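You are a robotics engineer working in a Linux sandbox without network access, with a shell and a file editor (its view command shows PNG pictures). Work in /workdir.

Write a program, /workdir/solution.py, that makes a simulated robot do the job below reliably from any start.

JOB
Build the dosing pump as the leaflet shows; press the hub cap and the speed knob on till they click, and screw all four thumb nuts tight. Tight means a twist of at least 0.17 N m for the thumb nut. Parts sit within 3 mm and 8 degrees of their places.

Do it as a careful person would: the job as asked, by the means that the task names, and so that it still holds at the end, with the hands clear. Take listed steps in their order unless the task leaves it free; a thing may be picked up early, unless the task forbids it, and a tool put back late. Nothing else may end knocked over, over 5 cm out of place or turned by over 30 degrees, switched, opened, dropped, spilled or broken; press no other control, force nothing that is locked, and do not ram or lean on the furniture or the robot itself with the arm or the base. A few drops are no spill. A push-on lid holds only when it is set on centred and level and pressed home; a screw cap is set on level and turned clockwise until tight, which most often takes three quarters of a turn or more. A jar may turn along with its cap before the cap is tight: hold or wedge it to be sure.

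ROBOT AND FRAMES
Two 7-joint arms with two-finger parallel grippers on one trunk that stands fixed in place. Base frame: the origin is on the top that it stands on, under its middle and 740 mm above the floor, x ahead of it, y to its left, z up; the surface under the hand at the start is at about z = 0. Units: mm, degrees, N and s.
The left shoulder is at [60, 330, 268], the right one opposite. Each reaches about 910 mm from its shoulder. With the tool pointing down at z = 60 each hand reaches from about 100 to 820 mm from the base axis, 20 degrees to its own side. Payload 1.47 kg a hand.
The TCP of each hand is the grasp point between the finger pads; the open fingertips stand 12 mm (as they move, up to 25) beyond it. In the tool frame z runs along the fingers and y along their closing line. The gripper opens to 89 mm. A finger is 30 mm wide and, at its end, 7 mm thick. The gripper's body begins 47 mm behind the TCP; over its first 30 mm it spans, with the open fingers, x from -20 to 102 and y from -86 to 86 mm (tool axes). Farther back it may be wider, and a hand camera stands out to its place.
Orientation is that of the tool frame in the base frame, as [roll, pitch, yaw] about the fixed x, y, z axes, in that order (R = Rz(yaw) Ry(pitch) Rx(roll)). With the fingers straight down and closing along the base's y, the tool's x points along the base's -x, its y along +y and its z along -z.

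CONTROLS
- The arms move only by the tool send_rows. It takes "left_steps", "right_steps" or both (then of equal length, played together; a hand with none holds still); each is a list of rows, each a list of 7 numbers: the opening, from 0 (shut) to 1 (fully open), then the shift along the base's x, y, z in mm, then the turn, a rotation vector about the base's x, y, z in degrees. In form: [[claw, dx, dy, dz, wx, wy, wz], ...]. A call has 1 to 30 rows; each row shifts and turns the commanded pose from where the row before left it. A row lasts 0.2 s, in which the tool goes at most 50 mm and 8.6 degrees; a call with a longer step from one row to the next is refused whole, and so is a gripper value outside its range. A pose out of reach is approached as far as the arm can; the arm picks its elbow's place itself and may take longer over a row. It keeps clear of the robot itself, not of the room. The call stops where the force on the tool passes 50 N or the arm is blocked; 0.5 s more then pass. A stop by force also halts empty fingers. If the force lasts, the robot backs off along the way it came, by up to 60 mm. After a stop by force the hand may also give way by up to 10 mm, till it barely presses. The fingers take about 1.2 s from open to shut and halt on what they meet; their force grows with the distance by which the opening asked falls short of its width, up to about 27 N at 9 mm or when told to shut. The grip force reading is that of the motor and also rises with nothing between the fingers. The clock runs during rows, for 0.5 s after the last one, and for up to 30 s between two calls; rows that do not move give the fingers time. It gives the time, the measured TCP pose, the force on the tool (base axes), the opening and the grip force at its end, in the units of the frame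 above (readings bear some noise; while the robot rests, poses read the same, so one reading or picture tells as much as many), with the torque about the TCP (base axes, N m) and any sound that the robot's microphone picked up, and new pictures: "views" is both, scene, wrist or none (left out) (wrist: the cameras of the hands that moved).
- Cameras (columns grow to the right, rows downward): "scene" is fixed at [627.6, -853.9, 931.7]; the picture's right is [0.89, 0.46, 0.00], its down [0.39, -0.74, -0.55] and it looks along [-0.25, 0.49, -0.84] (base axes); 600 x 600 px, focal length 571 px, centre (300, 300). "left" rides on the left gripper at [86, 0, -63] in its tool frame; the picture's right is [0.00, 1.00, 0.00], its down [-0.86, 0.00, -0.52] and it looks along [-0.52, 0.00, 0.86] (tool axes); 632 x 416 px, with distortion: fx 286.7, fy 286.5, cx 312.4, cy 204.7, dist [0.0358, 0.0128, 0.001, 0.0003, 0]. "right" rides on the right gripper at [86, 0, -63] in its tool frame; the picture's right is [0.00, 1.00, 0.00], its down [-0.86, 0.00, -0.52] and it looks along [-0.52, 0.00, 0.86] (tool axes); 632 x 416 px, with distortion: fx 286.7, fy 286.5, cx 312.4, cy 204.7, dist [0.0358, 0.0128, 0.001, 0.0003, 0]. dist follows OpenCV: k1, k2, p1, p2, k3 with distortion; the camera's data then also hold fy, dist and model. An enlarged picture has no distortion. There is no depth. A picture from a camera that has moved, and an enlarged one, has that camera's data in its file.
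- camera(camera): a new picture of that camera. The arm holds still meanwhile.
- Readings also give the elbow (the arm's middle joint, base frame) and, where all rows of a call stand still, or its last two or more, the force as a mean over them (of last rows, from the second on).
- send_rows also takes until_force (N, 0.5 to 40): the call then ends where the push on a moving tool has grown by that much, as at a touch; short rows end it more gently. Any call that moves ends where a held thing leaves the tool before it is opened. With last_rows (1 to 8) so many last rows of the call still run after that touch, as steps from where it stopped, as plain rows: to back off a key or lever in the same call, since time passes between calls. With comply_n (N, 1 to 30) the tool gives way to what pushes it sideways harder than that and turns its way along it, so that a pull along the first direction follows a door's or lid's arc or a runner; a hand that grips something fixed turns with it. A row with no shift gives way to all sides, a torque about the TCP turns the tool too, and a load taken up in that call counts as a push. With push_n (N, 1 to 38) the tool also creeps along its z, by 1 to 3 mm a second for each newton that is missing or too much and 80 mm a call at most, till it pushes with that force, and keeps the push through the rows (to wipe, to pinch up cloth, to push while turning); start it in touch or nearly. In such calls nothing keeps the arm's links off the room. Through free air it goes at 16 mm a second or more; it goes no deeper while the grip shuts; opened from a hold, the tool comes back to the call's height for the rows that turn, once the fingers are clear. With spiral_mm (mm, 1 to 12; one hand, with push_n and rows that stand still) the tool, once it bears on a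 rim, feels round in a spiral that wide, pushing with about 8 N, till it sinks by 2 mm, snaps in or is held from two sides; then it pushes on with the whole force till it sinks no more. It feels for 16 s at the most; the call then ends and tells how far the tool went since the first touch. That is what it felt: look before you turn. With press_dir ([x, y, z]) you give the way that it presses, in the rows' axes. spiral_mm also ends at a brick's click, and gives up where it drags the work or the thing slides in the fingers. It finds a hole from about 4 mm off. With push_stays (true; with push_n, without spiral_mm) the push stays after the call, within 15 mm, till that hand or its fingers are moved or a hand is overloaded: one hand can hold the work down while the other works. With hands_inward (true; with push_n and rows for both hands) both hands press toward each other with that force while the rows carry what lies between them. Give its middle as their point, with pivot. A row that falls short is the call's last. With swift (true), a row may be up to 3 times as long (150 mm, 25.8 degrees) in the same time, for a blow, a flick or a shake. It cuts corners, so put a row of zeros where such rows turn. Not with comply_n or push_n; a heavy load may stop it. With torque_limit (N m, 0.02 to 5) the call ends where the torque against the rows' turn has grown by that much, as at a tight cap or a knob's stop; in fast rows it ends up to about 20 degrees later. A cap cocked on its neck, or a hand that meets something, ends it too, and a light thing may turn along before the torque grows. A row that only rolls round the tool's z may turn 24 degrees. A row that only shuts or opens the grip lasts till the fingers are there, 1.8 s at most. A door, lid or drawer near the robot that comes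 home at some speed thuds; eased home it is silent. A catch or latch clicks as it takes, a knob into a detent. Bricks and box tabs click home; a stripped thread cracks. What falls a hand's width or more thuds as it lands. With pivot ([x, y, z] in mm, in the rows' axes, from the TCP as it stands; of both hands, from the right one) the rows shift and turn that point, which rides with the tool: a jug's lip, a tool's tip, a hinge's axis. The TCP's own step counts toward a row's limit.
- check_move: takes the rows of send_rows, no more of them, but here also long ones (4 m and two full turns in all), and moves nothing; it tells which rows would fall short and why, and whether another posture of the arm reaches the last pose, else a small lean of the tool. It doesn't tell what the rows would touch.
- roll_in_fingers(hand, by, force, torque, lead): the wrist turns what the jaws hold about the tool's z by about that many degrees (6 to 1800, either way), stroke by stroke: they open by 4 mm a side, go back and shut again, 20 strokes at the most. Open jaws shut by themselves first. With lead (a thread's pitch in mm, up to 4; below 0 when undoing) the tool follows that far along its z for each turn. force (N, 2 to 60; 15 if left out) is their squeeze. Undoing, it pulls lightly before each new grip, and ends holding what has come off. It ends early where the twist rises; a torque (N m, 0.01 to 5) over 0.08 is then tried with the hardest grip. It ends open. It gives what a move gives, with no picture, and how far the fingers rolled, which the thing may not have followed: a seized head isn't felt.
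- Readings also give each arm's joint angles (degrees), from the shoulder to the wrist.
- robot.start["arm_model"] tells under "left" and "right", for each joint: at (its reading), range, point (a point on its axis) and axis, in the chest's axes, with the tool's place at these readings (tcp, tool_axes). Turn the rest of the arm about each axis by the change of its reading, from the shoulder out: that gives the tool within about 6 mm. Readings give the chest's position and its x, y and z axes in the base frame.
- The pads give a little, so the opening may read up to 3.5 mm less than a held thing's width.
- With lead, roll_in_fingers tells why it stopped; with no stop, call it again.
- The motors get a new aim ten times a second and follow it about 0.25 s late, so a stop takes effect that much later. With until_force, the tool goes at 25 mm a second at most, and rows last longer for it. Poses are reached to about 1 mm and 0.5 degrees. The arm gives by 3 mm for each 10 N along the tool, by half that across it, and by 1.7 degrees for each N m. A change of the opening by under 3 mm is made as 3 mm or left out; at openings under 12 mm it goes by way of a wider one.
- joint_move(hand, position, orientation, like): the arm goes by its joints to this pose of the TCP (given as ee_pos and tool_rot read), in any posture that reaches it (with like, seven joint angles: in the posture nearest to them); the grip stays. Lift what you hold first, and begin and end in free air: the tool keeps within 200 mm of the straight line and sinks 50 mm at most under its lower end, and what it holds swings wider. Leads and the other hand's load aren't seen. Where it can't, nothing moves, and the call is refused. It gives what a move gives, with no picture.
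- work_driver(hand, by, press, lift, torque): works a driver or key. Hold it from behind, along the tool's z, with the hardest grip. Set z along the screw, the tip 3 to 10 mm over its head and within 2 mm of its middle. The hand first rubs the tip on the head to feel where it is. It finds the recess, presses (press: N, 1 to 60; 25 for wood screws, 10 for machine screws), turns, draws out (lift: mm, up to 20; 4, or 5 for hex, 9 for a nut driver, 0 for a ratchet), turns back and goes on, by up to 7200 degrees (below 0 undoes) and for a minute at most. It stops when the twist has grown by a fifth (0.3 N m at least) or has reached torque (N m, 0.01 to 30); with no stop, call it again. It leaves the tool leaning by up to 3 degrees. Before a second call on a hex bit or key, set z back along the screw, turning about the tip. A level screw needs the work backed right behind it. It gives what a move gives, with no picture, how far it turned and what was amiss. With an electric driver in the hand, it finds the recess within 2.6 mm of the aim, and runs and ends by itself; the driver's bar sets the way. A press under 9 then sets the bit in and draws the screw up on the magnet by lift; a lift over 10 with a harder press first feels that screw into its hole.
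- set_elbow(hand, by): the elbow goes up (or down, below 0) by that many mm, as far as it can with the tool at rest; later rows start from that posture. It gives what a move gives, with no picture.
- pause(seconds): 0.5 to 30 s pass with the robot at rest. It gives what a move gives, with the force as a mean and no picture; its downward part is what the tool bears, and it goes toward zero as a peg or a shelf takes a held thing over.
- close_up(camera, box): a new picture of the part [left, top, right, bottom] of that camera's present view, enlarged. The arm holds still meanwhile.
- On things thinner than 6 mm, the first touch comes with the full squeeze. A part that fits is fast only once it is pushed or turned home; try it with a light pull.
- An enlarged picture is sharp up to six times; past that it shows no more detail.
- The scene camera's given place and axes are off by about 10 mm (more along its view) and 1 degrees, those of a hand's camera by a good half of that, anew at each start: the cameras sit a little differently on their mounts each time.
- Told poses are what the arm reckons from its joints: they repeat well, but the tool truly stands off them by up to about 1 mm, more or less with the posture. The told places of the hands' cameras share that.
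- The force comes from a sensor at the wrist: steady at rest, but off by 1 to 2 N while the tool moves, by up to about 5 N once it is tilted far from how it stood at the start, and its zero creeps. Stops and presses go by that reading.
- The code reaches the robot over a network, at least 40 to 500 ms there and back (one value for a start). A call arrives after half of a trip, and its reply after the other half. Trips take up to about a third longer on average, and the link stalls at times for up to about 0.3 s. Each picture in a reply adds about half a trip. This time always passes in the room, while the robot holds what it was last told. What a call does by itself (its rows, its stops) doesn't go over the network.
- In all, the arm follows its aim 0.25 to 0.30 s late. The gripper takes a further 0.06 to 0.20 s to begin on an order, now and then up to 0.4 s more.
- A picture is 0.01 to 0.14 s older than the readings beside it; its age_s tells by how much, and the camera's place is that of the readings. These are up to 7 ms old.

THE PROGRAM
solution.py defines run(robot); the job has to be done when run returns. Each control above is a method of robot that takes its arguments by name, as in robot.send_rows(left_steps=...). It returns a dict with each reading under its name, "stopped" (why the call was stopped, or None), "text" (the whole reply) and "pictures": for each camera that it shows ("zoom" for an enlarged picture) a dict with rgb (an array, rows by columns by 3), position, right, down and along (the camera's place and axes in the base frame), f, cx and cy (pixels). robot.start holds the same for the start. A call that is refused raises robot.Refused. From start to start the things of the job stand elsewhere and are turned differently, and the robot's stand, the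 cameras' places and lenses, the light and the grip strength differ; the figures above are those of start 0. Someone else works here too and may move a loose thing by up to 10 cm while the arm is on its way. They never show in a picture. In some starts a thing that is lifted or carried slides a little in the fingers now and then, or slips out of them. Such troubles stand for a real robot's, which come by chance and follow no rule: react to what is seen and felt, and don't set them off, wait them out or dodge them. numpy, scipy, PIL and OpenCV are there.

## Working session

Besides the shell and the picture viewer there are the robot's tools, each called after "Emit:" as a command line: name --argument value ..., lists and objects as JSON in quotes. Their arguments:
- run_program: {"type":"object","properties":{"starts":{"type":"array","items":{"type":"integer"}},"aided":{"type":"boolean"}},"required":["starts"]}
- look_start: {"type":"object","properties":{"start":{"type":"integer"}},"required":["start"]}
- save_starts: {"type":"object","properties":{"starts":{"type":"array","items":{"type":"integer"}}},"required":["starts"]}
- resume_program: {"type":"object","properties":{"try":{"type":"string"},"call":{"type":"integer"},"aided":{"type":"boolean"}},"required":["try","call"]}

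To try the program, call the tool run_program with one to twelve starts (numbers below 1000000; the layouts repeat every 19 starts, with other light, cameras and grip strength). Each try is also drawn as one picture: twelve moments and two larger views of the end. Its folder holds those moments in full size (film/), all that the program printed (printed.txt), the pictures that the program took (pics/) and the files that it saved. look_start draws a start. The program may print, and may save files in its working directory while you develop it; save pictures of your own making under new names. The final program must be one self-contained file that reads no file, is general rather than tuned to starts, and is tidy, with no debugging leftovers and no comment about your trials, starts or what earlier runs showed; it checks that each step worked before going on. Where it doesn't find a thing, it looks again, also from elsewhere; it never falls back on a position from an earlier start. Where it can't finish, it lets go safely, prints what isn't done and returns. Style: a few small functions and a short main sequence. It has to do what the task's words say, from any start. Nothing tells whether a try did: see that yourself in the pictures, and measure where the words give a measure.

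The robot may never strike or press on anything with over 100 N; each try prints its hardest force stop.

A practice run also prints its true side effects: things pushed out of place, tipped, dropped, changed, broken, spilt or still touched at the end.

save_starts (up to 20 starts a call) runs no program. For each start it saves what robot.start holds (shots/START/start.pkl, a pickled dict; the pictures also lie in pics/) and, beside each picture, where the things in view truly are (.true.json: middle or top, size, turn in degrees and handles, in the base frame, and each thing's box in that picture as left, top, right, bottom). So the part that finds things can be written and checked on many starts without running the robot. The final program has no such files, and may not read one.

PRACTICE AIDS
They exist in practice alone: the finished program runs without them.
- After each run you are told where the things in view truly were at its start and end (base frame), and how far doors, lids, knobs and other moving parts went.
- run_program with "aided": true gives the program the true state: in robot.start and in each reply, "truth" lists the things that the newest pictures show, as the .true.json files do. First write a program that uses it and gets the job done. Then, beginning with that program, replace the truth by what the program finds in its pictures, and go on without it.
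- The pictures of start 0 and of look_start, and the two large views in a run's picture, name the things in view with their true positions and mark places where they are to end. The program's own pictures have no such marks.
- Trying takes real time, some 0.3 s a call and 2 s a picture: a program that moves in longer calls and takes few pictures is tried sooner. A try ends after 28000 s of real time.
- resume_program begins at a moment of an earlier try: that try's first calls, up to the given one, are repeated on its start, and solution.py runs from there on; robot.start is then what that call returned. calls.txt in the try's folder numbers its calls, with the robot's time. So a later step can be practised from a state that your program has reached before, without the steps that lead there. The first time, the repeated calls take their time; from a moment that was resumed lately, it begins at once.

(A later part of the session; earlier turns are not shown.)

```bash
cd /workdir && cat src/e_hand.py src/f_kinds.py src/g_bench.py
```

```text
# ---------------------------------------------------------------- the hand

GAP = 3  # between an open finger and the part
WRIST = 300  # behind the TCP


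def tool_pose(position, yaw, tilt=0):
    """The fingers point down with the camera behind the yaw's direction; a tilt swings them to its side."""
    return frame(position, yaw * Z) @ frame(turn=(tilt + 180) * Y)


def backed(pose, distance):
    return pose @ at(z=-distance)


def raised(pose, distance):
    return nudged(pose, distance * Z)


def wrist(pose):
    """Where the wrist is, seen from the arm's foot, and how far it is rolled; 180 is the middle of its range."""
    place = backed(pose, WRIST)[:3, 3] - BASE
    return norm(place[:2]), heading(place), (heading(pose[:, 1]) - 90 - heading(place)) % 360


def strain(pose):
    """How awkward a pose is for the arm."""
    radius, _, roll = wrist(pose)
    return (abs(roll - 180) / 130) ** 6 + max(0, 215 - radius, radius - 700) / 8


def hand_boxes(width):
    """The room that the hand takes while it opens from this width: x from, x to, |y| from, |y| to, z up to."""
    tip, inner, outer = max(finger_reach(width), finger_reach(width + 2 * GAP)), width / 2, width / 2 + GAP
    finger = [(15, 7.5, 0), (8.5, 14, 8), (14, 20, 37), (14, 33, 49), (7, 50, 58)]
    body = [(-20, 20, 0, 52, -47), (0, 102, 0, 24, -47), (-42, 42, 0, 55, -77), (-70, 70, 0, 70, -210)]
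    return [(-half, half, inner, outer + thick, tip - back) for half, thick, back in finger] + body


def clearance(points, pose, boxes, ahead=0):
    """The least sideways gap between the points and the hand as it goes that far ahead along its z."""
    corners = [(x, side * y, z) for *xs, _, y, z in boxes for x in xs for side in (-1, 1)]
    if apply(pose, corners)[:, 2].min() < 0:
        return -1
    x, y, z = apply(inv(pose), points).T
    near = (abs(x) < 130) & (abs(y) < 120) & (z > -380)
    x, y, z = x[near], abs(y[near]), z[near]
    return min(np.max([x0 - x, x - x1, y0 - y, y - y1], axis=0)[z < end + ahead].min(initial=25)
               for x0, x1, y0, y1, end in boxes)


def swing(start, goal, height, ramp=.25, spacing=22):
    """Poses from start to goal in which the wrist goes round the arm's foot, and the tool by way of a height."""
    first, last = np.array(wrist(start)), np.array(wrist(goal))
    last[1] = first[1] + wrap(last[1] - first[1])
    _, sweep, roll = last - first
    tipping = turn_between(start, nudged(goal, turn=-(sweep + roll) * Z))
    steps = max(norm((goal - start)[:3, 3]) + 2 * abs(sweep), 5 * (abs(sweep + roll) + norm(tipping))) / spacing
    stages = np.array([(0, start[2, 3]), (ramp, height), (1 - ramp, height), (1, goal[2, 3])])
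    path = []
    for a, b in zip(stages, stages[1:]):
        count = int(np.ceil(norm((b - a) * (steps, 1 / spacing))))
        for share, z in np.linspace(a, b, count + 1)[1:]:
            pose = nudged(nudged(start, turn=tipping * share), turn=(sweep + roll) * share * Z)
            pose[:3, 3] = (BASE + polar(*(first + (last - first) * share)[:2]) + WRIST * pose[:3, 2]) * (1, 1, 0) + z * Z
            path.append(pose)
    return path[:-1] + [goal]


class Hand:
    """The right hand and its camera. Its pose is as measured; rows go on from its aim."""

    def __init__(self, robot):
        self.robot, self.claw, self.mount, self.aim, self.heard = robot, 1., np.eye(4), np.eye(4), ''
        self.read(robot.start)
        self.aim, self.lens = self.pose, robot.start['pictures']['right']
        self.camera = inv(self.pose) @ told_pose(self.lens)

    def read(self, reply):
        """Takes in a reply. A small miss of the aim is mostly the arm's jitter; a large one means it has moved."""
        self.pose = frame(reply['right_ee_pos'])
        self.pose[:3, :3] = Rotation.from_euler('xyz', reply['right_tool_rot'], degrees=True).as_matrix()
        self.width, self.force, self.joints = (reply[f'right_{name}'] for name in ('width', 'ft_force', 'joint angles'))
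        self.heard += str(reply.get('heard') or '')
        miss = move_between(self.aim, self.pose)
        self.aim = nudged(self.aim, *np.split(miss * np.where(abs(miss) > 1.2, 1, .25), 2))
        return reply['stopped']

    def call(self, control, **arguments):
        try:
            return getattr(self.robot, control)(**arguments)
        except self.robot.Refused as refusal:
            raise Trouble(f'the robot refused a move: {refusal}') from refusal

    def rows(self, path, step, turn):
        rows = []
        for start, end in zip([self.aim] + path, path):
            move = move_between(start, end)
            count = int(max(norm(move[:3]) / step, norm(move[3:]) / turn)) + 1
            rows += [[self.claw, *(move / count).tolist()]] * count
        return rows

    def send(self, rows, **options):
        """Plays the rows; gives the reason if they were stopped."""
        for first in range(0, len(rows), 30):
            for row in rows[first:first + 30]:
                self.aim = nudged(self.aim, row[1:4], row[4:])
            stopped = self.read(self.call('send_rows', right_steps=rows[first:first + 30], **options))
            if stopped:
                return stopped
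        return None

    def stay(self, count, **options):
        return self.send([[self.claw] + [0.] * 6] * count, **options)

    def follow(self, path, step=48):
        stopped = self.send(self.rows(path, step, 8.4))
        if not stopped and 1.5 < abs(move_between(self.pose, path[-1])).max() < 12:
            stopped = self.send(self.rows(path[-1:], step, 8.4))
        if stopped or abs(move_between(self.pose, path[-1])).max() > 5:
            raise Trouble(f'the arm {stopped or "fell short"}')

    def lift(self, distance):
        """Goes straight up, or back along the fingers if they reach in toward the arm's foot."""
        back = backed if self.aim[2, 0] < -.1 else raised
        self.follow([back(self.aim, distance / 4), back(self.aim, distance)], 20)

    def feel(self, goal, step, force):
        """Goes straight to the goal, or until it meets something, and eases off; gives the distance left."""
        stopped = self.send(self.rows([goal], step, 1.5), until_force=force)
        left = norm(self.pose[:3, 3] - goal[:3, 3])
        if not stopped and left > 1.5 and norm(self.force) > 3:
            self.aim = goal
            self.send(self.rows([self.pose], 10, 1.5))
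        return left

    def sink(self, z, step, force):
        """Feels straight down to a height; gives the height that is left."""
        self.feel(raised(self.aim, z - self.aim[2, 3]), step, force)
        return self.pose[2, 3] - z

    def grip(self, width):
        self.claw = float(np.clip(width / 88.8, 0, 1))
        self.stay(2)

    def roll(self, turns, torque):
        """Screws down what is between the fingers and leaves them open; tells whether it has come tight."""
        left, tight = turns * 360, False
        while left > 30 and not tight:
            reply = self.call('roll_in_fingers', hand='right', by=min(left, 1800), force=20, torque=torque, lead=PITCH)
            self.read(reply)
            self.aim, self.claw = self.pose, self.width / 88.8
            left, tight = left - max(reply['fingers rolled'], 120), 'rose to the torque' in reply['text']
        return tight

    def raise_elbow(self):
        if abs(self.joints[2]) > 25:
            with suppress(Trouble):
                self.read(self.call('set_elbow', hand='right', by=100))

    def unwind(self):
        """Goes up and takes a plain posture, in which the wrist can roll far either way."""
        bearing = heading(self.pose[:3, 3] - BASE)
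        rest = tool_pose(BASE + polar(380, bearing, 340), bearing + 180)
        with suppress(Trouble):
            self.lift(max(300 - self.pose[2, 3], 0))
        with suppress(Trouble):
            angles = Rotation.from_matrix(rest[:3, :3]).as_euler('xyz', degrees=True)
            self.read(self.call('joint_move', hand='right', position=rest[:3, 3].tolist(), orientation=angles.tolist(),
                                like=[float(bearing), -15, 0, 110, 0, 95, 0]))
        self.aim = self.pose

    def reaches(self, path):
        rows = self.rows(path[::-1 - len(path) // 25][::-1], 2000, 170)
        return 'short' not in self.call('check_move', right_steps=rows)['text']

    def foresee(self, pose, screens=()):
        """The view that the camera would have from this pose of the tool."""
        return View(self.lens, pose @ self.camera @ self.mount, screens)

    def look(self, point=None, radius=None, screens=()):
        """A new picture, enlarged around a point if one is given."""
        if point is None:
            picture = self.call('camera', camera='right')['pictures']['right']
        else:
            whole = self.foresee(self.pose)
            half = np.clip(radius / whole.pixel(point), 36, 200)
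            middle = np.clip(whole.project(point), half, whole.size - half)
            area = [int(value) for value in (*(middle - half), *(middle + half))]
            picture = self.call('close_up', camera='right', box=area)['pictures']['zoom']
        return View(picture, told_pose(picture) @ self.mount, [(fingers(round(self.width)), self.pose), *screens])


def park_left_arm(robot):
    place, rows = np.array(robot.start['left_ee_pos'], float), []
    for goal in (np.array([*place[:2], max(place[2], 400)]), np.array([230, 170, 560])):
        count = int(norm(goal - place) / 45) + 1
        rows += [[1., *((goal - place) / count).tolist(), 0., 0., 0.]] * count
        place = goal
    robot.send_rows(left_steps=rows)


# ---------------------------------------------------------------- the kinds of parts and how they are gripped

ROUND, THIRDS = range(0, 360, 15), range(0, 360, 120)


@dataclass
class Grip:
    pose: np.ndarray  # of the tool, in the part's frame
    width: float
    cost: float = 0
    tipping: float = 0  # how far the hand tilts on before it sets the part down again
    hold: np.ndarray = None  # the part's pose in the tool's frame, if the fingers turn it as they close


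def grips(width, tips, yaws=(0,), offsets=((0, 0),), cost=0):
    """Grips from above with the fingertips at these heights; those listed first are preferred."""
    return [Grip(at(yaw=yaw) @ tool_pose((x, y, tip + finger_reach(width)), 0), width, cost + .4 * i + .3 * j)
            for i, tip in enumerate(tips) for j, (x, y) in enumerate(offsets) for yaw in yaws]


@dataclass(eq=False)
class Kind:
    name: str
    shape: Shape
    grips: list
    turns: tuple = ROUND  # the turns about its axis that leave it looking the same
    paint: tuple = ()  # its range of hues; None for black
    count: int = 1
    two_way: bool = False  # either end may be up
    face: float = 0  # on a large part, the height of the face by which it is found
    stand: float = 0  # the height of its foot where it is laid out
    tray_places: tuple = ()

    @property
    def round(self):
        return self.turns in (ROUND, THIRDS)

    def attitudes(self):
        """The ways in which it can rest on a table."""
        period = 360 // len(self.turns)
        yaws = [0] if self.turns is ROUND else range(0, period, 6)
        tips = [0] if self.two_way or self.face else [0, 180]
        poses = [at(yaw=yaw) @ frame(turn=tip * X) for tip in tips for yaw in yaws]
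        if np.ptp(self.shape.corners[:, 2]) > 10 and not self.face:
            sides = [90 * X] if self.turns is ROUND else [-90 * X, 90 * Y, -90 * Y]
            poses += [at(yaw=yaw) @ frame(turn=side) for side in sides for yaw in range(0, 180 if self.two_way else 360, 10)]
        return poses


@dataclass(eq=False)
class Thing:
    shape: Shape
    pose: np.ndarray
    kind: Kind = None

    @property
    def middle(self):
        return apply(self.pose, self.shape.middle)


BESIDE = ((0, 0), (5, 0), (-5, 0))
DISC_YAWS = range(0, 120, 15)
FITTING_GRIPS = [Grip(tool_pose((0, -10, tip + finger_reach(17.6)), yaw), 17.6, cost)
                 for tip, cost in ((9, 0), (15, .5)) for yaw in (90, 270)]
WALL_GRIPS = [Grip(at(yaw=yaw) @ tool_pose((0, 40, 44 + finger_reach(20)), turn), 20)
              for yaw in (0, 90, 270) for turn in (0, 180)]
YELLOW = (30, 75)

THRUST_WASHER = Kind('thrust washer', WASHER, grips(30, (-.8, .5)), two_way=True, stand=20, tray_places=[(70, 55)])
DRIVE_DISC = Kind('drive disc', DRIVE, grips(58, (0, 1.5), DISC_YAWS), THIRDS, None, stand=20, tray_places=[(-75, 55)])
ROLLER_PIN = Kind('roller pin', PIN, grips(8, (20,), offsets=BESIDE), count=3, two_way=True,
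                  stand=4, tray_places=[(-75, -15), (-25, -15), (25, -15)])
YELLOW_ROLLER = Kind('roller', ROLLER, grips(18, (6, 13.5), offsets=BESIDE), paint=YELLOW, count=3, two_way=True)
KEEPER_DISC = Kind('keeper disc', KEEPER, grips(58, (1.2,), DISC_YAWS), THIRDS, (8, 34), stand=20, tray_places=[(0, 55)])
HUB_CAP = Kind('hub cap', CAP, grips(22, (4,), offsets=BESIDE), paint=(85, 170))
TRACK_HOUSING = Kind('track housing', HOUSING, WALL_GRIPS, (0,), face=56)
INLET = Kind('inlet fitting', FITTING, FITTING_GRIPS, (0,), (185, 235))
OUTLET = Kind('outlet fitting', FITTING, FITTING_GRIPS, (0,), (-20, 12))
PUMP_COVER = Kind('cover', COVER, grips(22, (7,), range(0, 90, 15)), (0, 90, 180, 270), face=5, stand=20)
THUMB_NUT = Kind('thumb nut', NUT, grips(25, (5,), offsets=BESIDE), paint=YELLOW, count=4)
SPEED_KNOB = Kind('speed knob', KNOB, grips(28, (4, 9), offsets=BESIDE), paint=None)
KINDS = [TRACK_HOUSING, PUMP_COVER, KEEPER_DISC, DRIVE_DISC, THRUST_WASHER, ROLLER_PIN,
         HUB_CAP, THUMB_NUT, YELLOW_ROLLER, INLET, OUTLET, SPEED_KNOB]


# ---------------------------------------------------------------- the bench: what stands where, and moving among it

class Bench:
    """The things on the table as far as they are known, and the hand that works among them."""

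    def __init__(self, robot):
        self.hand = Hand(robot)
        self.room = [Thing(TRUNK, at()), Thing(ARM_FOOT, frame(BASE)), Thing(WALL, TABLE)]
        self.boards, self.loose = [], []
        self.pump = {}  # the motor, under None, and the part of each finished step
        self.held, self.hold = None, None  # the thing in the fingers and its pose in the tool's frame
        self.rest = None  # the attitude in which the held thing can be set down
        self.last_seen = None  # where the thing last handled should be
        self.views, self.balance, self.level = [], np.ones(3), 0

    def lacks(self, kind):
        return sum(thing.kind is kind for thing in self.loose + list(self.pump.values())) < kind.count

    def seat(self, step):
        return self.pump[step.on].pose @ step.seat

    def shift_pump(self, pose):
        change = pose @ inv(self.pump[None].pose)
        for thing in self.pump.values():
            thing.pose = change @ thing.pose

    def screens(self, *without):
        things = self.room + self.boards + self.loose + list(self.pump.values())
        return [(thing.shape, thing.pose) for thing in things if thing not in without]

    def obstacles(self, *without):
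        return np.vstack([apply(pose, skin) for shape, pose in self.screens(*without) for skin in shape.skins])

    def ground(self, point):
        """The level of the table, a board or the pump under a point."""
        points = self.obstacles(*self.room, *self.loose)
        return points[norm((points - point)[:, :2], axis=1) < 7, 2].max(initial=self.level)

    def look(self, shape, pose, margin, *without):
        """An enlarged view of a shape that is expected at this pose."""
        screens = self.screens(*without)
        if self.held and self.held not in without:
            screens.append((self.held.shape, self.hand.pose @ self.hold))
        return self.hand.look(apply(pose, shape.middle), shape.radius + margin, screens)

    def route(self, goal):
        """The lowest path to the goal that is free and in reach, or None."""
        start, points, boxes = self.hand.aim, self.obstacles(), hand_boxes(self.hand.width)
        if self.held:
            corners = apply(self.hold, self.held.shape.corners)
            boxes.append((corners[:, 0].min(), corners[:, 0].max(), 0, abs(corners[:, 1]).max(), corners[:, 2].max()))
        least = min(12, *(clearance(points, pose, boxes, 15) - 1 for pose in (start, goal)))
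        lowest = max(start[2, 3], goal[2, 3], 70 + max(part[-1] for part in boxes))
        paths = (swing(start, goal, height, ramp) for height in np.arange(lowest, max(lowest, 380) + 1, 35) for ramp in (.25, 0))
        free = (path for path in paths if all(clearance(points, pose, boxes, 15) > least for pose in path))
        return next((path for path in itertools.islice(free, 3) if self.hand.reaches(path)), None)

    def travel(self, goals):
        """Goes to the first of the goals to which there is a way."""
        path = next(filter(None, map(self.route, goals)), None)
        if not path:
            raise OutOfReach('there is no free way')
        self.hand.follow(path[::-2][::-1])
        self.hand.raise_elbow()

    def face(self, point, distance, roll=180, tilt=0):
        """Brings the camera to bear on a point, with a roll and a tilt as near to these as are free."""
        outward, points, boxes = heading(point - BASE), self.obstacles(), hand_boxes(self.hand.width)
        options = [(abs(r - roll) / 60 + abs(t - tilt) / 20 + extra / 40,
                    backed(tool_pose(point, outward + r, t), distance + extra))
                   for r in range(30, 331, 30) for t in (-20, 0, 20, 40) for extra in (0, 60, 120)]
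        poses = (pose for _, pose in sorted(options, key=lambda option: option[0] + strain(option[1])))
        self.travel(itertools.islice((pose for pose in poses if clearance(points, pose, boxes, 20) > 15), 12))
```

```bash
cd /workdir && cat src/h_find.py
```

```text
# ---------------------------------------------------------------- taking stock

OVERVIEW = [(-22, 640, 380, 180, 25), (-5, 640, 380, 180, 25), (-20, 430, 430, 180, 25), (10, 400, 430, 180, 20),
            (45, 380, 400, 180, 20), (70, 400, 380, 180, 20), (80, 250, 380, 165, 10)]
SLIDE = [2, 2, 0, 0, 0, 3]  # leeway of a thing that rests on a known level


def overview(bench, veer=0):
    """Pictures of the whole table; the camera's places are given by their bearing, radius and height."""
    hand, bench.views = bench.hand, []
    for bearing, radius, z, roll, tilt in OVERVIEW:
        pose = tool_pose(BASE + polar(radius, bearing, z), bearing + roll + veer, tilt)
        with suppress(OutOfReach):
            bench.travel([pose @ frame(-hand.camera[:3, 3])])
            bench.views.append(hand.look())


def white_balance(views):
    grid = level_grid(OVERVIEW_MIDDLE, OVERVIEW_HALF, 20)
    grey = np.median(np.vstack([view.sample(grid, 2)[on_table(grid) & view.inside(grid)] for view in views]), axis=0)
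    return grey.mean() / grey


def calibrate(bench):
    """Finds how the camera sits on the hand, and where the motor stands, from several sides of the motor."""
    hand, motor, views = bench.hand, bench.pump[None], []
    for roll, tilt in ((90, 0), (120, 40), (180, -20), (240, 20), (300, 0)):
        bench.face(apply(motor.pose, LANDMARKS.middle), 170, roll, tilt)
        views.append(bench.look(LANDMARKS, motor.pose, 25, motor))
    marks = LANDMARKS.points[::len(LANDMARKS.points) // 30]
    for reach, leeway in ((25, [3, 3, 5, 1, 1, 1.5]), (3, [1, 1, 2, .5, .5, .5])):
        fits = [locate(LANDMARKS, [motor.pose], view, reach, leeway) for view in views]
        seen = [unit(apply(inv(view.pose) @ fit.pose, marks)) for view, fit in zip(views, fits)]

        def misfit(guess):
            mount, points = frame(guess[:3], guess[3:6]), apply(at(*guess[6:]), marks)
            errors = [(unit(apply(inv(told_pose(view.picture) @ mount), points)) - rays) * 250 * fit.share
                      for view, rays, fit in zip(views, seen, fits)]
            return np.r_[np.ravel(errors), guess[:6] * (.1, .1, .1, 1, 1, 1), guess[8] * .3]

        guess = least_squares(misfit, [0] * 6 + [*motor.pose[:3, 3], heading(motor.pose[:, 0])], loss='soft_l1', f_scale=.3).x
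        hand.mount, motor.pose, bench.level = frame(guess[:3], guess[3:6]), at(*guess[6:]), guess[8]
        views, bench.views = ([view.remounted(hand.mount) for view in group] for group in (views, bench.views))
    if np.median([fit.share for fit in fits]) < .4:
        raise Trouble('the motor was not recognised')


def survey(bench, veer):
    """Finds the leaflet, the motor and the two boards on which parts are laid out."""
    bench.room, bench.boards, bench.loose, bench.pump = bench.room[:3], [], [], {}
    overview(bench, veer)
    bench.balance = white_balance(bench.views)
    bench.room.append(Thing(LEAFLET, find_leaflet(bench.views)))
    bench.pump[None] = Thing(MOTOR, find_large(MOTOR, DECK, 0, bench.views, bench.screens()))
    calibrate(bench)
    find(bench, TRACK_HOUSING)
    for board in (TRAY, MAT):
        bench.boards.append(Thing(board, find_large(board, BOARD, bench.level, bench.views, bench.screens(), 180)))


def spots(bench, kind):
    """Places where the latest wide pictures suggest that a thing of this kind has its foot."""
    views, level = bench.views, bench.level
    if kind.face:
        for foot in (kind.stand, 0, BOARD):
            known = bench.screens(*bench.boards)
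            yield find_large(kind.shape, kind.face, level + foot, views, known, 360 // len(kind.turns))[:3, 3]
        return
    tray = bench.boards[0].pose
    for pose in sorted((tray, tray @ at(yaw=180)), key=lambda pose: -pose[:, 1] @ TABLE[:, 1]):
        places = [apply(pose, (x, y, kind.stand)) for x, y in kind.tray_places]
        yield from (place for place in places if any(view.inside(place) for view in views))
    if kind.paint != ():
        for spot in painted_spots(views, bench.screens(*bench.boards), level + 12, kind.paint, bench.balance):
            yield np.append(spot[:2], bench.ground(spot))
    for spot in outlined_spots(views, bench.screens(*bench.boards), level + 10):
        yield np.append(spot[:2], bench.ground(spot))


def has_paint(bench, view, kind, pose):
    """Whether the view shows the kind's colour where it would be at this pose."""
    if kind.face or kind.paint is None:
        return True
    body = view.uncovered([(kind.shape, pose)], 0) < view.uncovered([], 0)
    colours = (view.picture['rgb'][body] * bench.balance)[None]
    return painted(colours, kind.paint).mean() > .4 if kind.paint else painted(colours, (-181, 181)).mean() < .3


def recognise(bench, view, kind, spot):
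    """The best fit of this kind near the spot, in any way in which it can rest or lean there."""
    shape, fits = kind.shape, []
    levels = {round(bench.ground(spot + polar(15, angle)), 1) for angle in range(0, 360, 90)}
    if kind.stand and max(levels) > bench.level + 1:
        levels.add(bench.level + kind.stand)
    for level in levels:
        guesses = [shape.rested(attitude, np.append(spot[:2], level)) for attitude in kind.attitudes()]
        fits.append(locate(shape, guesses, view, 22, SLIDE))
    best = max(fits, key=lambda fit: fit.merit)
    if best.share > .6 or kind.face:
        return best
    foot = np.append(apply(best.pose, shape.middle)[:2], shape.foot(best.pose))
    likely = search(shape, [shape.rested(attitude, foot) for attitude in kind.attitudes()], view, 12)[:14]
    leaning = [shape.rested(nudged(pose, turn=polar(22, angle)), foot) for pose in likely for angle in range(0, 360, 45)]
    other = locate(shape, leaning, view, 12, [2, 2, 2, 8, 8, 8], 16)
    return other if other.merit > 1.05 * best.merit else best


def examine(bench, kind, spot):
    """Takes a close look at a spot; notes and gives the thing there if it is of this kind or of a like one."""
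    middle = spot + kind.shape.middle[2] * Z
    bench.face(middle, 100 + kind.shape.radius)
    view = bench.hand.look(middle, kind.shape.radius + 22, bench.screens(*bench.boards))
    rivals = [other for other in KINDS if other is kind or kind.paint and other.paint == kind.paint]
    fit, kind = max(((recognise(bench, view, rival, spot), rival) for rival in rivals), key=lambda pair: pair[0].merit)
    if fit.share < .45 or not has_paint(bench, view, kind, fit.pose):
        return None
    if kind.two_way and lean(fit.pose) > 90:
        fit.pose = fit.pose @ frame(2 * kind.shape.middle * Z, 180 * X)
    bench.loose.append(Thing(kind.shape, fit.pose, kind))
    return bench.loose[-1]


def leads(bench, kind, near):
    """Spots worth a close look: around a place if one is given, then on the whole table from new sides."""
    if near is not None:
        yield np.append(near[:2], bench.ground(near))
        bench.views = []
        for roll in (150, 210):
            with suppress(OutOfReach):
                bench.face(np.append(near[:2], bench.ground(near)), 240, roll, 20)
                bench.views.append(bench.hand.look())
    for veer in (15, -15, None):
        if bench.views:
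            yield from spots(bench, kind)
        if veer:
            overview(bench, veer)


def find(bench, kind, near=None):
    """Finds one more loose thing of a kind."""
    for spot in leads(bench, kind, near):
        if all(norm((thing.middle - spot)[:2]) > 20 for thing in bench.loose):
            with suppress(OutOfReach):
                thing = examine(bench, kind, spot)
                if thing and thing.kind is kind:
                    return
    raise Lost(f'the {kind.name} was not found')


def find_parts(bench):
    """Notes where all loose parts lie; one that doesn't show is looked for again when its turn comes."""
    for kind in KINDS:
        with suppress(Lost):
            while bench.lacks(kind):
                find(bench, kind)


def take_stock(bench):
    bench.hand.lift(max(380 - bench.hand.pose[2, 3], 0))
    for veer in (0, 15, -15):
        try:
            survey(bench, veer)
            return find_parts(bench)
        except Trouble as trouble:
            print(f'Looking again, since {trouble}.')
            bench.hand.unwind()
    raise Trouble('the table could not be made out')
```

```bash
cd /workdir && cat src/i_handle.py src/j_build.py
```

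```text
# ---------------------------------------------------------------- picking up and putting down

APPROACH = 60
STATIONS = [apply(TABLE, (along, back, 0)) for along in range(600, 841, 40) for back in range(-160, 161, 40)]


def trouble_of(obstacles, pose, width):
    """How awkward and how tight a pose of the hand is."""
    gap = clearance(obstacles, pose, hand_boxes(width))
    return strain(pose) + (6 / (gap + .5) if gap > .5 else np.inf)


def first_in_reach(hand, plans):
    """Of (cost, tool poses, plan) entries, the cheapest plan whose poses the arm can take, or None."""
    known = {}
    for cost, poses, plan in sorted(plans, key=lambda entry: entry[0]):
        for pose in poses:
            key = pose.tobytes()
            if key not in known and cost < 40 and len(known) < 16:
                known[key] = hand.reaches(swing(hand.pose, backed(pose, APPROACH), 200) + [pose])
            if not known.get(key):
                break
        else:
            return plan
    return None


def direct_plan(bench, thing, seat):
    """How to take an upright thing straight to its seat: a grip, and its turns at both ends. Or None."""
    obstacles, plans = bench.obstacles(thing), []
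    for grip in thing.kind.grips if lean(thing.pose) < 8 else ():
        ends = []
        for place in (thing.pose, raised(seat, 1.5)):
            poses = [(place @ at(yaw=turn) @ grip.pose, turn) for turn in thing.kind.turns]
            costs = [(trouble_of(obstacles, pose, grip.width), pose, turn) for pose, turn in poses]
            ends.append(sorted(costs, key=lambda entry: entry[0])[:5])
        for (pick_cost, pick, spin), (put_cost, put, turn) in itertools.product(*ends):
            plans.append((grip.cost + pick_cost + put_cost, (pick, put), (grip, spin, turn)))
    return first_in_reach(bench.hand, plans)


def closing_yaws(thing):
    """The yaws of the tool at which the fingers meet two opposite sides of a thing, or nearly; with their costs."""
    if thing.kind.round and abs(thing.pose[2, 2]) > .95:
        return [(yaw, 0) for yaw in ROUND]
    along = thing.pose[:, 2] if thing.kind.round else min(thing.pose[:3, :3].T, key=lambda axis: abs(axis[2]))
    return [(heading(along) + yaw + skew, abs(skew) / 2) for yaw in range(0, 360, 90) for skew in (0, -20, 20)]


def squared(thing, yaw):
    """The pose of a thing once the closing fingers have turned it flat against their pads."""
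    closing = thing.pose[:3, :3].T @ polar(1, yaw + 90)
    sides = [X, Y, Z] if not thing.kind.round else [unit(closing * (1, 1, 0)), Z]
    side = max(sides, key=lambda axis: abs(axis @ closing))
    turn = np.degrees(np.arcsin(np.cross(side * np.sign(side @ closing), closing)))
    return thing.pose @ frame(thing.shape.middle, turn) @ frame(-thing.shape.middle)


def loose_grips(thing, yaw, tilt, tipping):
    """Firm grips at this yaw and tilt whose fingertips stay off the table, also once the hand has tipped further."""
    gripped = squared(thing, yaw)
    corners = apply(at(yaw=-yaw) @ thing.pose, thing.shape.corners)
    points = apply(at(yaw=-yaw) @ gripped, thing.shape.points)
    middle, width, reach = ball(corners)[0], np.ptp(corners[:, 1]), finger_reach(np.ptp(points[:, 1]))
    contacts = [points[abs(points[:, 1] - side) < .7] for side in (points[:, 1].min(), points[:, 1].max())]
    for sideways in range(-14, 15, 2) if width < 70 else ():
        tips, room = tool_pose(middle, 0, tilt) @ at(x=sideways), []
        for turned, margin in ((frame(), min(1.5, np.ptp(corners[:, 2]) / 8)), (frame(turn=tipping * Y), 0)):
            lowest = apply(turned @ tips, [(-15, 0, 0), (15, 0, 0)])[:, 2].min()
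            room.append((lowest - apply(turned, corners)[:, 2].min() - margin) / -(turned @ tips)[2, 2])
        under = [apply(inv(tips), side) for side in contacts]
        for depth in min(*room, 8) - np.arange(0, 7, 2):
            bites = [np.sort(np.minimum(15 - abs(side[:, 0]), depth - side[:, 2])) for side in under]
            bite = min(side[int(.85 * len(side))] for side in bites)
            if bite > 2:
                pose = at(yaw=yaw) @ tips @ at(z=depth - reach)
                cost = 20 / bite + abs(sideways) * .05 + abs(tilt) * .01
                yield Grip(inv(thing.pose) @ pose, width, cost, tipping, inv(pose) @ gripped)


def tippings(thing, yaw):
    """The tilts about the fingers' closing line that may bring a thing toward upright, with their costs."""
    across, aside, up = at(yaw=-yaw)[:3, :3] @ thing.pose[:3, 2]
    needed = -np.degrees(np.arctan2(across, up))
    if lean(thing.pose) < 8:
        return [(0, 0)]
    if lean(thing.pose) > 150:
        return [(0, 12), (-90, 0), (90, 3)]
    return [(0, 12)] + [(np.clip(needed, -90, 90), 0 if needed > 0 else 3)] * int(abs(aside) < .3)


def righting_plan(bench, thing):
    """A grip in which a thing can be moved to a free place and, if it can be, tipped toward upright. Or None."""
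    obstacles, best = bench.obstacles(thing), {}
    obstacles = obstacles[norm((obstacles - thing.middle)[:, :2], axis=1) < 400]
    for yaw, skew_cost in closing_yaws(thing):
        for (tipping, tipping_cost), tilt in itertools.product(tippings(thing, yaw), (-33, -22, -12, 0, 12, 25, 38, 57, 68)):
            for grip in loose_grips(thing, yaw, tilt, tipping) if -34 < tilt + tipping < 69 else ():
                pick, cost = thing.pose @ grip.pose, skew_cost + tipping_cost + grip.cost
                least = best.get((yaw, tilt), [40])[0]
                if cost + strain(pick) < least and (cost := cost + trouble_of(obstacles, pick, grip.width)) < least:
                    best[yaw, tilt] = cost, [pick], grip
    return first_in_reach(bench.hand, best.values())


def take(bench, thing, grip):
    """Looks at a loose thing once more, grips it and lifts it."""
    hand = bench.hand
    hand.grip(grip.width + 2 * GAP)
    bench.travel([backed(thing.pose @ grip.pose, APPROACH)])
    bench.loose.remove(thing)
    bench.last_seen = thing.middle
    fit = locate(thing.shape, [thing.pose], bench.look(thing.shape, thing.pose, 10), 6, SLIDE)
    if fit.share < .45:
        raise Trouble(f'the {thing.kind.name} is not where it was')
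    hand.follow([backed(fit.pose @ grip.pose, 30)])
    if hand.feel(fit.pose @ grip.pose, 5, 6) > 2.5:
        raise Trouble(f'something is in the way of the {thing.kind.name}')
    hand.grip(0)
    if not .65 * grip.width < hand.width < grip.width + 3:
        raise Trouble(f'the {thing.kind.name} was not gripped')
    hold = inv(grip.pose) if grip.hold is None else grip.hold
    miss = (inv(hand.pose) @ fit.pose @ grip.pose)[:3, 3] * (1, 0, 1)
    bench.held, bench.hold = thing, frame(miss) @ hold
    bench.rest = hand.pose @ frame(turn=grip.tipping * Y) @ hold
    hand.lift(APPROACH)


def see_hold(bench):
    """Measures how the held thing sits in the fingers, where it may have slid or swung; tells if it was seen."""
    hand, thing = bench.hand, bench.held
    view = bench.look(thing.shape, hand.pose @ bench.hold, 12, thing)
    leeway = np.diag([1.5, .7, .7, 1, 2, 2]) @ np.kron(np.eye(2), hand.pose[:3, :3].T)
    fit = refine(thing.shape, hand.pose @ bench.hold, [view], leeway)
    if fit.share < .6:
        pads = at(z=finger_reach(hand.width) - 6)
        slips = itertools.product(range(-6, 7, 3), range(-3, 10, 3), range(-16, 17, 8))
        guesses = [hand.pose @ pads @ frame((x, 0, z), swung * Y) @ inv(pads) @ bench.hold for x, z, swung in slips]
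        slipped = max((refine(thing.shape, guess, [view], leeway) for guess in guesses), key=lambda fit: fit.merit)
        fit = slipped if slipped.share > fit.share + .08 else fit
    if fit.share > .4:
        bench.hold = inv(hand.pose) @ fit.pose
    return fit.share > .4


def let_go(bench):
    """Opens the fingers a little and lifts them clear."""
    hand = bench.hand
    bench.last_seen = apply(hand.pose @ bench.hold, bench.held.shape.middle)
    bench.held = None
    hand.grip(hand.width + 2 * GAP)
    hand.lift(APPROACH)


def put_down(bench):
    """Sets the held thing on a free part of the table."""
    hand, shape, obstacles, plans = bench.hand, bench.held.shape, bench.obstacles(), []
    rooms = [(min(norm((obstacles - place)[:, :2], axis=1).min() - shape.radius, 75), place) for place in STATIONS]
    for room, place in sorted(rooms, key=lambda entry: -entry[0])[:16]:
        for roll in range(120, 241, 30):
            yaw = heading(place - BASE) + roll + 90 - heading((bench.rest @ inv(bench.hold))[:, 1])
            rest = shape.rested(at(yaw=yaw) @ bench.rest, place + bench.level * Z)
            pose = rest @ inv(bench.hold)
            cost = trouble_of(obstacles, raised(pose, 3), hand.width) + abs(norm(place - BASE) - 480) / 60 - room / 10
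            plans.append((cost, [pose], (pose, rest)))
    pose, rest = first_in_reach(hand, plans) or (None, None)
    if pose is None:
        raise OutOfReach('there is no free place')
    bench.travel([raised(pose, APPROACH)])
    see_hold(bench)
    if clearance(obstacles, raised(rest @ inv(bench.hold), 3), hand_boxes(hand.width)) > 0:
        pose = rest @ inv(bench.hold)
    pose = raised(pose, bench.level - shape.foot(pose @ bench.hold))
    hand.follow([raised(pose, 14)], 25)
    hand.sink(pose[2, 3] - 3, 1.5, 3)
    let_go(bench)


def rearrange(bench, things):
    """Moves one of these tipped or hemmed-in things to a free place, or else a neighbour that is in the way."""
    gaps = {other: min(norm(other.middle - thing.middle) for thing in things) - other.shape.radius for other in bench.loose}
    for thing in sorted((other for other in bench.loose if gaps[other] < 70), key=lambda other: (other not in things, gaps[other])):
        grip = righting_plan(bench, thing)
        if grip:
            take(bench, thing, grip)
            put_down(bench)
            return find(bench, thing.kind, bench.last_seen)
    raise OutOfReach(f'the {things[0].kind.name} cannot be gripped where it lies')


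def fetch(bench, kind, seat):
    """Gets a part into the fingers in a grip that suits its seat; gives its turn on the seat."""
    for _ in range(8):
        while bench.lacks(kind):
            find(bench, kind, bench.last_seen)
        things = [thing for thing in bench.loose if thing.kind is kind]
        for thing in things:
            plan = direct_plan(bench, thing, seat)
            if plan:
                grip, spin, turn = plan
                thing.pose = thing.pose @ at(yaw=spin)
                take(bench, thing, grip)
                return turn
        rearrange(bench, things)
    raise Trouble(f'the {kind.name} could not be stood upright')


def free_hand(bench):
    """Lifts the fingers clear, and sets down what they still hold."""
    hand = bench.hand
    hand.stay(2)
    if bench.held and hand.width < 3:
        bench.held, bench.last_seen = None, hand.pose[:3, 3]
    if not bench.held and hand.claw == 0:
        hand.grip(hand.width + 2 * GAP)
    if hand.pose[2, 3] < 220:
        hand.lift(min(APPROACH + 25, 230 - hand.pose[2, 3]))
    hand.unwind()
    if bench.held:
        put_down(bench)


# ---------------------------------------------------------------- building the pump

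@dataclass(eq=False)
class Step:
    kind: Kind
    guide: Shape  # what the part goes onto or into
    seat: np.ndarray  # where the part ends
    entry: float  # how far above its seat it meets the guide
    on: 'Step' = None  # the step whose part carries the guide and the seat; None for the motor
    fasten: object = None
    proud: float = 0  # how far above its seat it rests until it is fastened


def follow_pump(bench):
    """Checks from above where the pump stands."""
    motor = bench.pump[None]
    fit = locate(LANDMARKS, [motor.pose], bench.look(LANDMARKS, motor.pose, 10, motor), 5, [2, 2, .7, 0, 0, 1])
    if fit.share < .35:
        raise Trouble('the pump is not where it was')
    bench.shift_pump(fit.pose)


def aim(bench, step, turn):
    """Holds the part over its seat and measures both; gives the tool's pose for the seated part."""
    base, seat = bench.pump[step.on], bench.seat(step) @ at(yaw=turn)
    bench.travel([raised(seat, max(step.entry + 45, STUD_TOP + 10 - seat[2, 3])) @ inv(bench.hold)])
    follow_pump(bench)
    guide = refine(step.guide, base.pose, [bench.look(step.guide, base.pose, 8, base)], [1, 1, .2, 0, 0, 1])
    seen = see_hold(bench)
    goal = guide.pose @ step.seat @ at(yaw=turn) @ inv(bench.hold)
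    if not seen or clearance(bench.obstacles(), raised(goal, 2.5), hand_boxes(bench.hand.width)) < -1:
        raise Trouble(f'the {step.kind.name} has shifted in the fingers')
    return goal


def insert(bench, step, turn):
    """Lowers the held part along its guide, feeling for the way in if it lands on a rim."""
    hand = bench.hand
    for _ in range(3):
        goal = aim(bench, step, turn)
        entry, bottom = goal[2, 3] + step.entry, goal[2, 3] + step.proud
        hand.follow([raised(goal, step.entry + 4)], 15)
        if hand.sink(entry - 4, 1, 8) < 1.5:
            hand.sink(bottom - 3, 2, 6)
        if hand.pose[2, 3] > bottom + 2.5:
            hand.stay(3, push_n=10, spiral_mm=3)
            hand.sink(bottom - 3, 2, 4)
        if hand.width < 3:
            raise Trouble(f'the {step.kind.name} has slipped out')
        if hand.pose[2, 3] < bottom + 2.5:
            return
        hand.lift(entry + 20 - hand.pose[2, 3])
    raise Trouble(f'the {step.kind.name} does not go in')


def check_seat(bench, step, seat):
    """Looks whether the part sits at this pose, from other sides if need be, and notes it."""
    shape = step.kind.shape
    for roll in (120, 240, None):
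        fit = refine(shape, seat, [bench.look(shape, seat, 10, bench.pump.get(step))], [.7, .7, 1.5, 1, 1, 2], 2.5)
        if fit.share > .45 and norm((fit.pose - seat)[:3, 3]) < 2.8 and norm(turn_between(seat, fit.pose)) < 7:
            bench.pump[step] = Thing(shape, fit.pose, step.kind)
            return
        if roll:
            with suppress(OutOfReach):
                bench.face(apply(seat, shape.middle), 60 + shape.radius, roll)
    raise Trouble(f'the {step.kind.name} is not in its place')


def place(bench, step):
    turn = fetch(bench, step.kind, raised(bench.seat(step), step.proud))
    bench.hand.heard = ''
    insert(bench, step, turn)
    let_go(bench)
    check_seat(bench, step, bench.seat(step) @ at(z=step.proud, yaw=turn))


def hover(bench, thing, height, width):
    """Brings the fingers over a mounted part; gives the pose with their tips this high above its foot."""
    hand, obstacles = bench.hand, bench.obstacles(thing)
    poses = [tool_pose(thing.pose[:3, 3] + (height + finger_reach(width)) * Z, yaw) for yaw in ROUND]
    pose = first_in_reach(hand, [(trouble_of(obstacles, pose, width), [pose], pose) for pose in poses])
    if pose is None:
        raise OutOfReach(f'the {thing.kind.name} is out of reach')
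    hand.grip(width and width + 2 * GAP)
    bench.travel([raised(pose, 30)])
    follow_pump(bench)
    return nudged(pose, (thing.pose - pose)[:3, 3] * (1, 1, 0))


def press(bench, step):
    """Presses a part home with the shut fingertips, harder each time, until it clicks."""
    hand, thing = bench.hand, bench.pump[step]
    top = hover(bench, thing, thing.shape.corners[:, 2].max(), 0)
    hand.follow([raised(top, 4)], 15)
    for force in (14, 21, 28, 35):
        hand.sink(top[2, 3] - 20, 1, force)
        if 'snap' in hand.heard or 'click' in hand.heard:
            hand.lift(APPROACH)
            return
    raise Trouble(f'the {step.kind.name} does not click')


def screw(bench, step):
    """Runs a thumb nut down its stud until the wrist feels it tight."""
    hand, nut = bench.hand, bench.pump[step]
    turns = (nut.pose - bench.seat(step))[2, 3] / PITCH + 3
    if hand.feel(hover(bench, nut, 6, 25), 5, 6) > 2.5:
        raise Trouble('something is in the way of the thumb nut')
    tight = hand.roll(turns, TIGHT)
    hand.lift(APPROACH)
    nut.pose = nudged(nut.pose, (bench.seat(step) - nut.pose)[2, 3] * Z)
    check_seat(bench, step, nut.pose)
    hand.unwind()
    if not tight:
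        raise Trouble('the thumb nut does not come tight')


def persist(task, bench, step):
    """Does a task; after a mishap it frees the hand and starts the task over."""
    for attempt in range(6):
        try:
            if attempt:
                free_hand(bench)
            if attempt == 3:
                bench.loose = []
                overview(bench)
                find_parts(bench)
            return task(bench, step)
        except Trouble as trouble:
            if attempt == 5 or isinstance(trouble, Lost):
                raise
            print(f'Trying again, since {trouble}.')


def leaflet_steps():
    drive = Step(DRIVE_DISC, SHAFT, at(z=DECK + 4), 46)
    pins = [Step(ROLLER_PIN, DRIVE, at(x, y, 3), 6, drive) for x, y in PIN_PLACES]
    housing = Step(TRACK_HOUSING, LANDMARKS, at(z=DECK), 76)
    return [Step(THRUST_WASHER, SHAFT, at(z=DECK), 50), drive, *pins,
            *(Step(YELLOW_ROLLER, PIN, at(z=6), 30, pin) for pin in pins),
            Step(KEEPER_DISC, SHAFT, at(z=95), 17),
            Step(HUB_CAP, SHAFT, at(z=103), 9, fasten=press, proud=1),
            housing,
            Step(INLET, HOUSING, at(-SLOT_X, -57, 26), 30, housing),
            Step(OUTLET, HOUSING, at(SLOT_X, -57, 26), 30, housing),
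            Step(PUMP_COVER, LANDMARKS, at(z=118), 20),
            *(Step(THUMB_NUT, Shape([stud(*STUDS[i])]), at(*STUDS[i], 123), 15, fasten=screw, proud=6.3) for i in (0, 2, 1, 3)),
            Step(SPEED_KNOB, DIAL, at(DIAL_X, 0, 63), 13, fasten=press, proud=1)]


STEPS = leaflet_steps()


def mount(bench, step):
    persist(place, bench, step)
    if step.fasten:
        persist(step.fasten, bench, step)


def give_up(bench):
    """Empties the hand, at a free place if there is a way to one, or else gently on what is below it."""
    with suppress(Trouble):
        free_hand(bench)
    if bench.held:
        with suppress(Trouble):
            bench.hand.sink(bench.level, 4, 4)
            let_go(bench)


def run(robot):
    bench, remaining = Bench(robot), list(STEPS)
    try:
        park_left_arm(robot)
        take_stock(bench)
        while remaining:
            mount(bench, remaining[0])
            remaining.pop(0)
        print('The pump is built.')
    except Trouble as trouble:
        print(f'Stopped, since {trouble}. Not done:', ', '.join(step.kind.name for step in remaining))
        give_up(bench)
    bench.hand.unwind()
```

```bash
cd /workdir && cat w/full.py w/mk.py w/lg.sh w/sub.py w/build.py; ls w; ls runs | tail -30; nproc
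```

```text
import sys
quick='quick' in sys.argv
open('/workdir/solution.py','w').write(f'''import sys; sys.path.insert(0,'/workdir/w')
from dev import *
def run(robot):
    robot=setup(robot)
    if {quick}:
        for st in P.STEPS:
            if st.fasten is P.screw: st.fasten=None
    m=P.mount; t=P.take_stock
    def mount(b,st):
        i=P.STEPS.index(st); log('=== STEP',i,st.kind.name); m(b,st); checkpoint(b,i+1)
    def stock(b): t(b); checkpoint(b,'stock')
    P.mount=mount; P.take_stock=stock
    guarded(lambda:P.run(robot))
''')
import sys
src,first,last=sys.argv[1:4]
open('/workdir/solution.py','w').write(f'''import sys; sys.path.insert(0,'/workdir/w')
from dev import *
def run(robot):
    robot=setup(robot)
    def main():
        b,S.calls,S.n=load('/workdir/runs/{src}/cp_{first if first!="0" else "stock"}.pkl'); b.hand.aim=getattr(b.hand,'aim',b.hand.pose); b.hand.read(robot.start)
        for i,st in list(enumerate(P.STEPS))[{first}:{last}]:
            log('=== STEP',i,st.kind.name); P.mount(b,st); checkpoint(b,i+1)
    guarded(main)
''')
import subprocess; print(subprocess.run(f'grep "CHECKPOINT {first if first!="0" else "stock"} " /workdir/runs/{src}/log.txt',shell=True,capture_output=True,text=True).stdout)
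#!/bin/bash
# usage: lg.sh run from-pattern to-pattern
awk "/$2/{f=1} f{print} f&&/$3/{if(n++>=${4:-0})exit}" runs/$1/log.txt | sed "s/np.float64//g; s/{'hand': 'right', 'position'.*}//; s/send_rows //; s/'until_force'/uf/; s/ T \[[^]]*\]//; s/no clear posture.*//; s/ \+[0-9]*r\]/]/" | cut -c1-${W:-190}
def sub(f,a,b):
    f='/workdir/'+f; s=open(f).read(); assert s.count(a)>=1,(f,a); open(f,'w').write(s.replace(a,b,1))
def between(f,a,b,new):
    f='/workdir/'+f; s=open(f).read(); i=s.index(a); j=s.index(b,i+1) if b else len(s); open(f,'w').write(s[:i]+new+s[j:])
import glob
open('/workdir/w/pump.py','w').write(''.join(open(f).read() for f in sorted(glob.glob('/workdir/src/*.py'))))
__pycache__
build.py
cal0.py
cal11.pkl
cal12.pkl
cal18.pkl
dev.py
draw.py
fit9.py
full.py
geo.py
large0.pkl
large1.pkl
large10.pkl
large11.pkl
large12.pkl
large13.pkl
large14.pkl
large15.pkl
large16.pkl
large17.pkl
large18.pkl
large2.pkl
large3.pkl
large4.pkl
large5.pkl
large6.pkl
large7.pkl
large8.pkl
large9.pkl
layouts.pkl
leaf.py
leaf0.png
leaf1.png
leaf2.png
leaf2.py
lg.sh
lib.py
list.py
m1.png
m2.png
m3.png
meas.py
meas2.py
merge.py
mk.py
mont.py
nuts.py
pump.py
sc0.png
sc12.png
sc18.png
sc6.png
show9.py
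sub.py
surv.py
t_gap.py
t_grip.py
t_lean.py
t_paint.py
t_plan.py
t_route.py
t_spot.py
t_surv.py
tune.py
tune2.py
010_start12
011_start0
011_start11
011_start12
011_start18
012_start0
013_start0
014_start0
015_start0
016_start0
017_start0
018_start0
019_start0
020_start0
021_start0
022_start0
023_start20
023_start29
023_start30
023_start31
024_start0
025_start39
025_start43
025_start47
025_start48
025_start49
025_start53
025_start54
025_start56
026_start0
2
```

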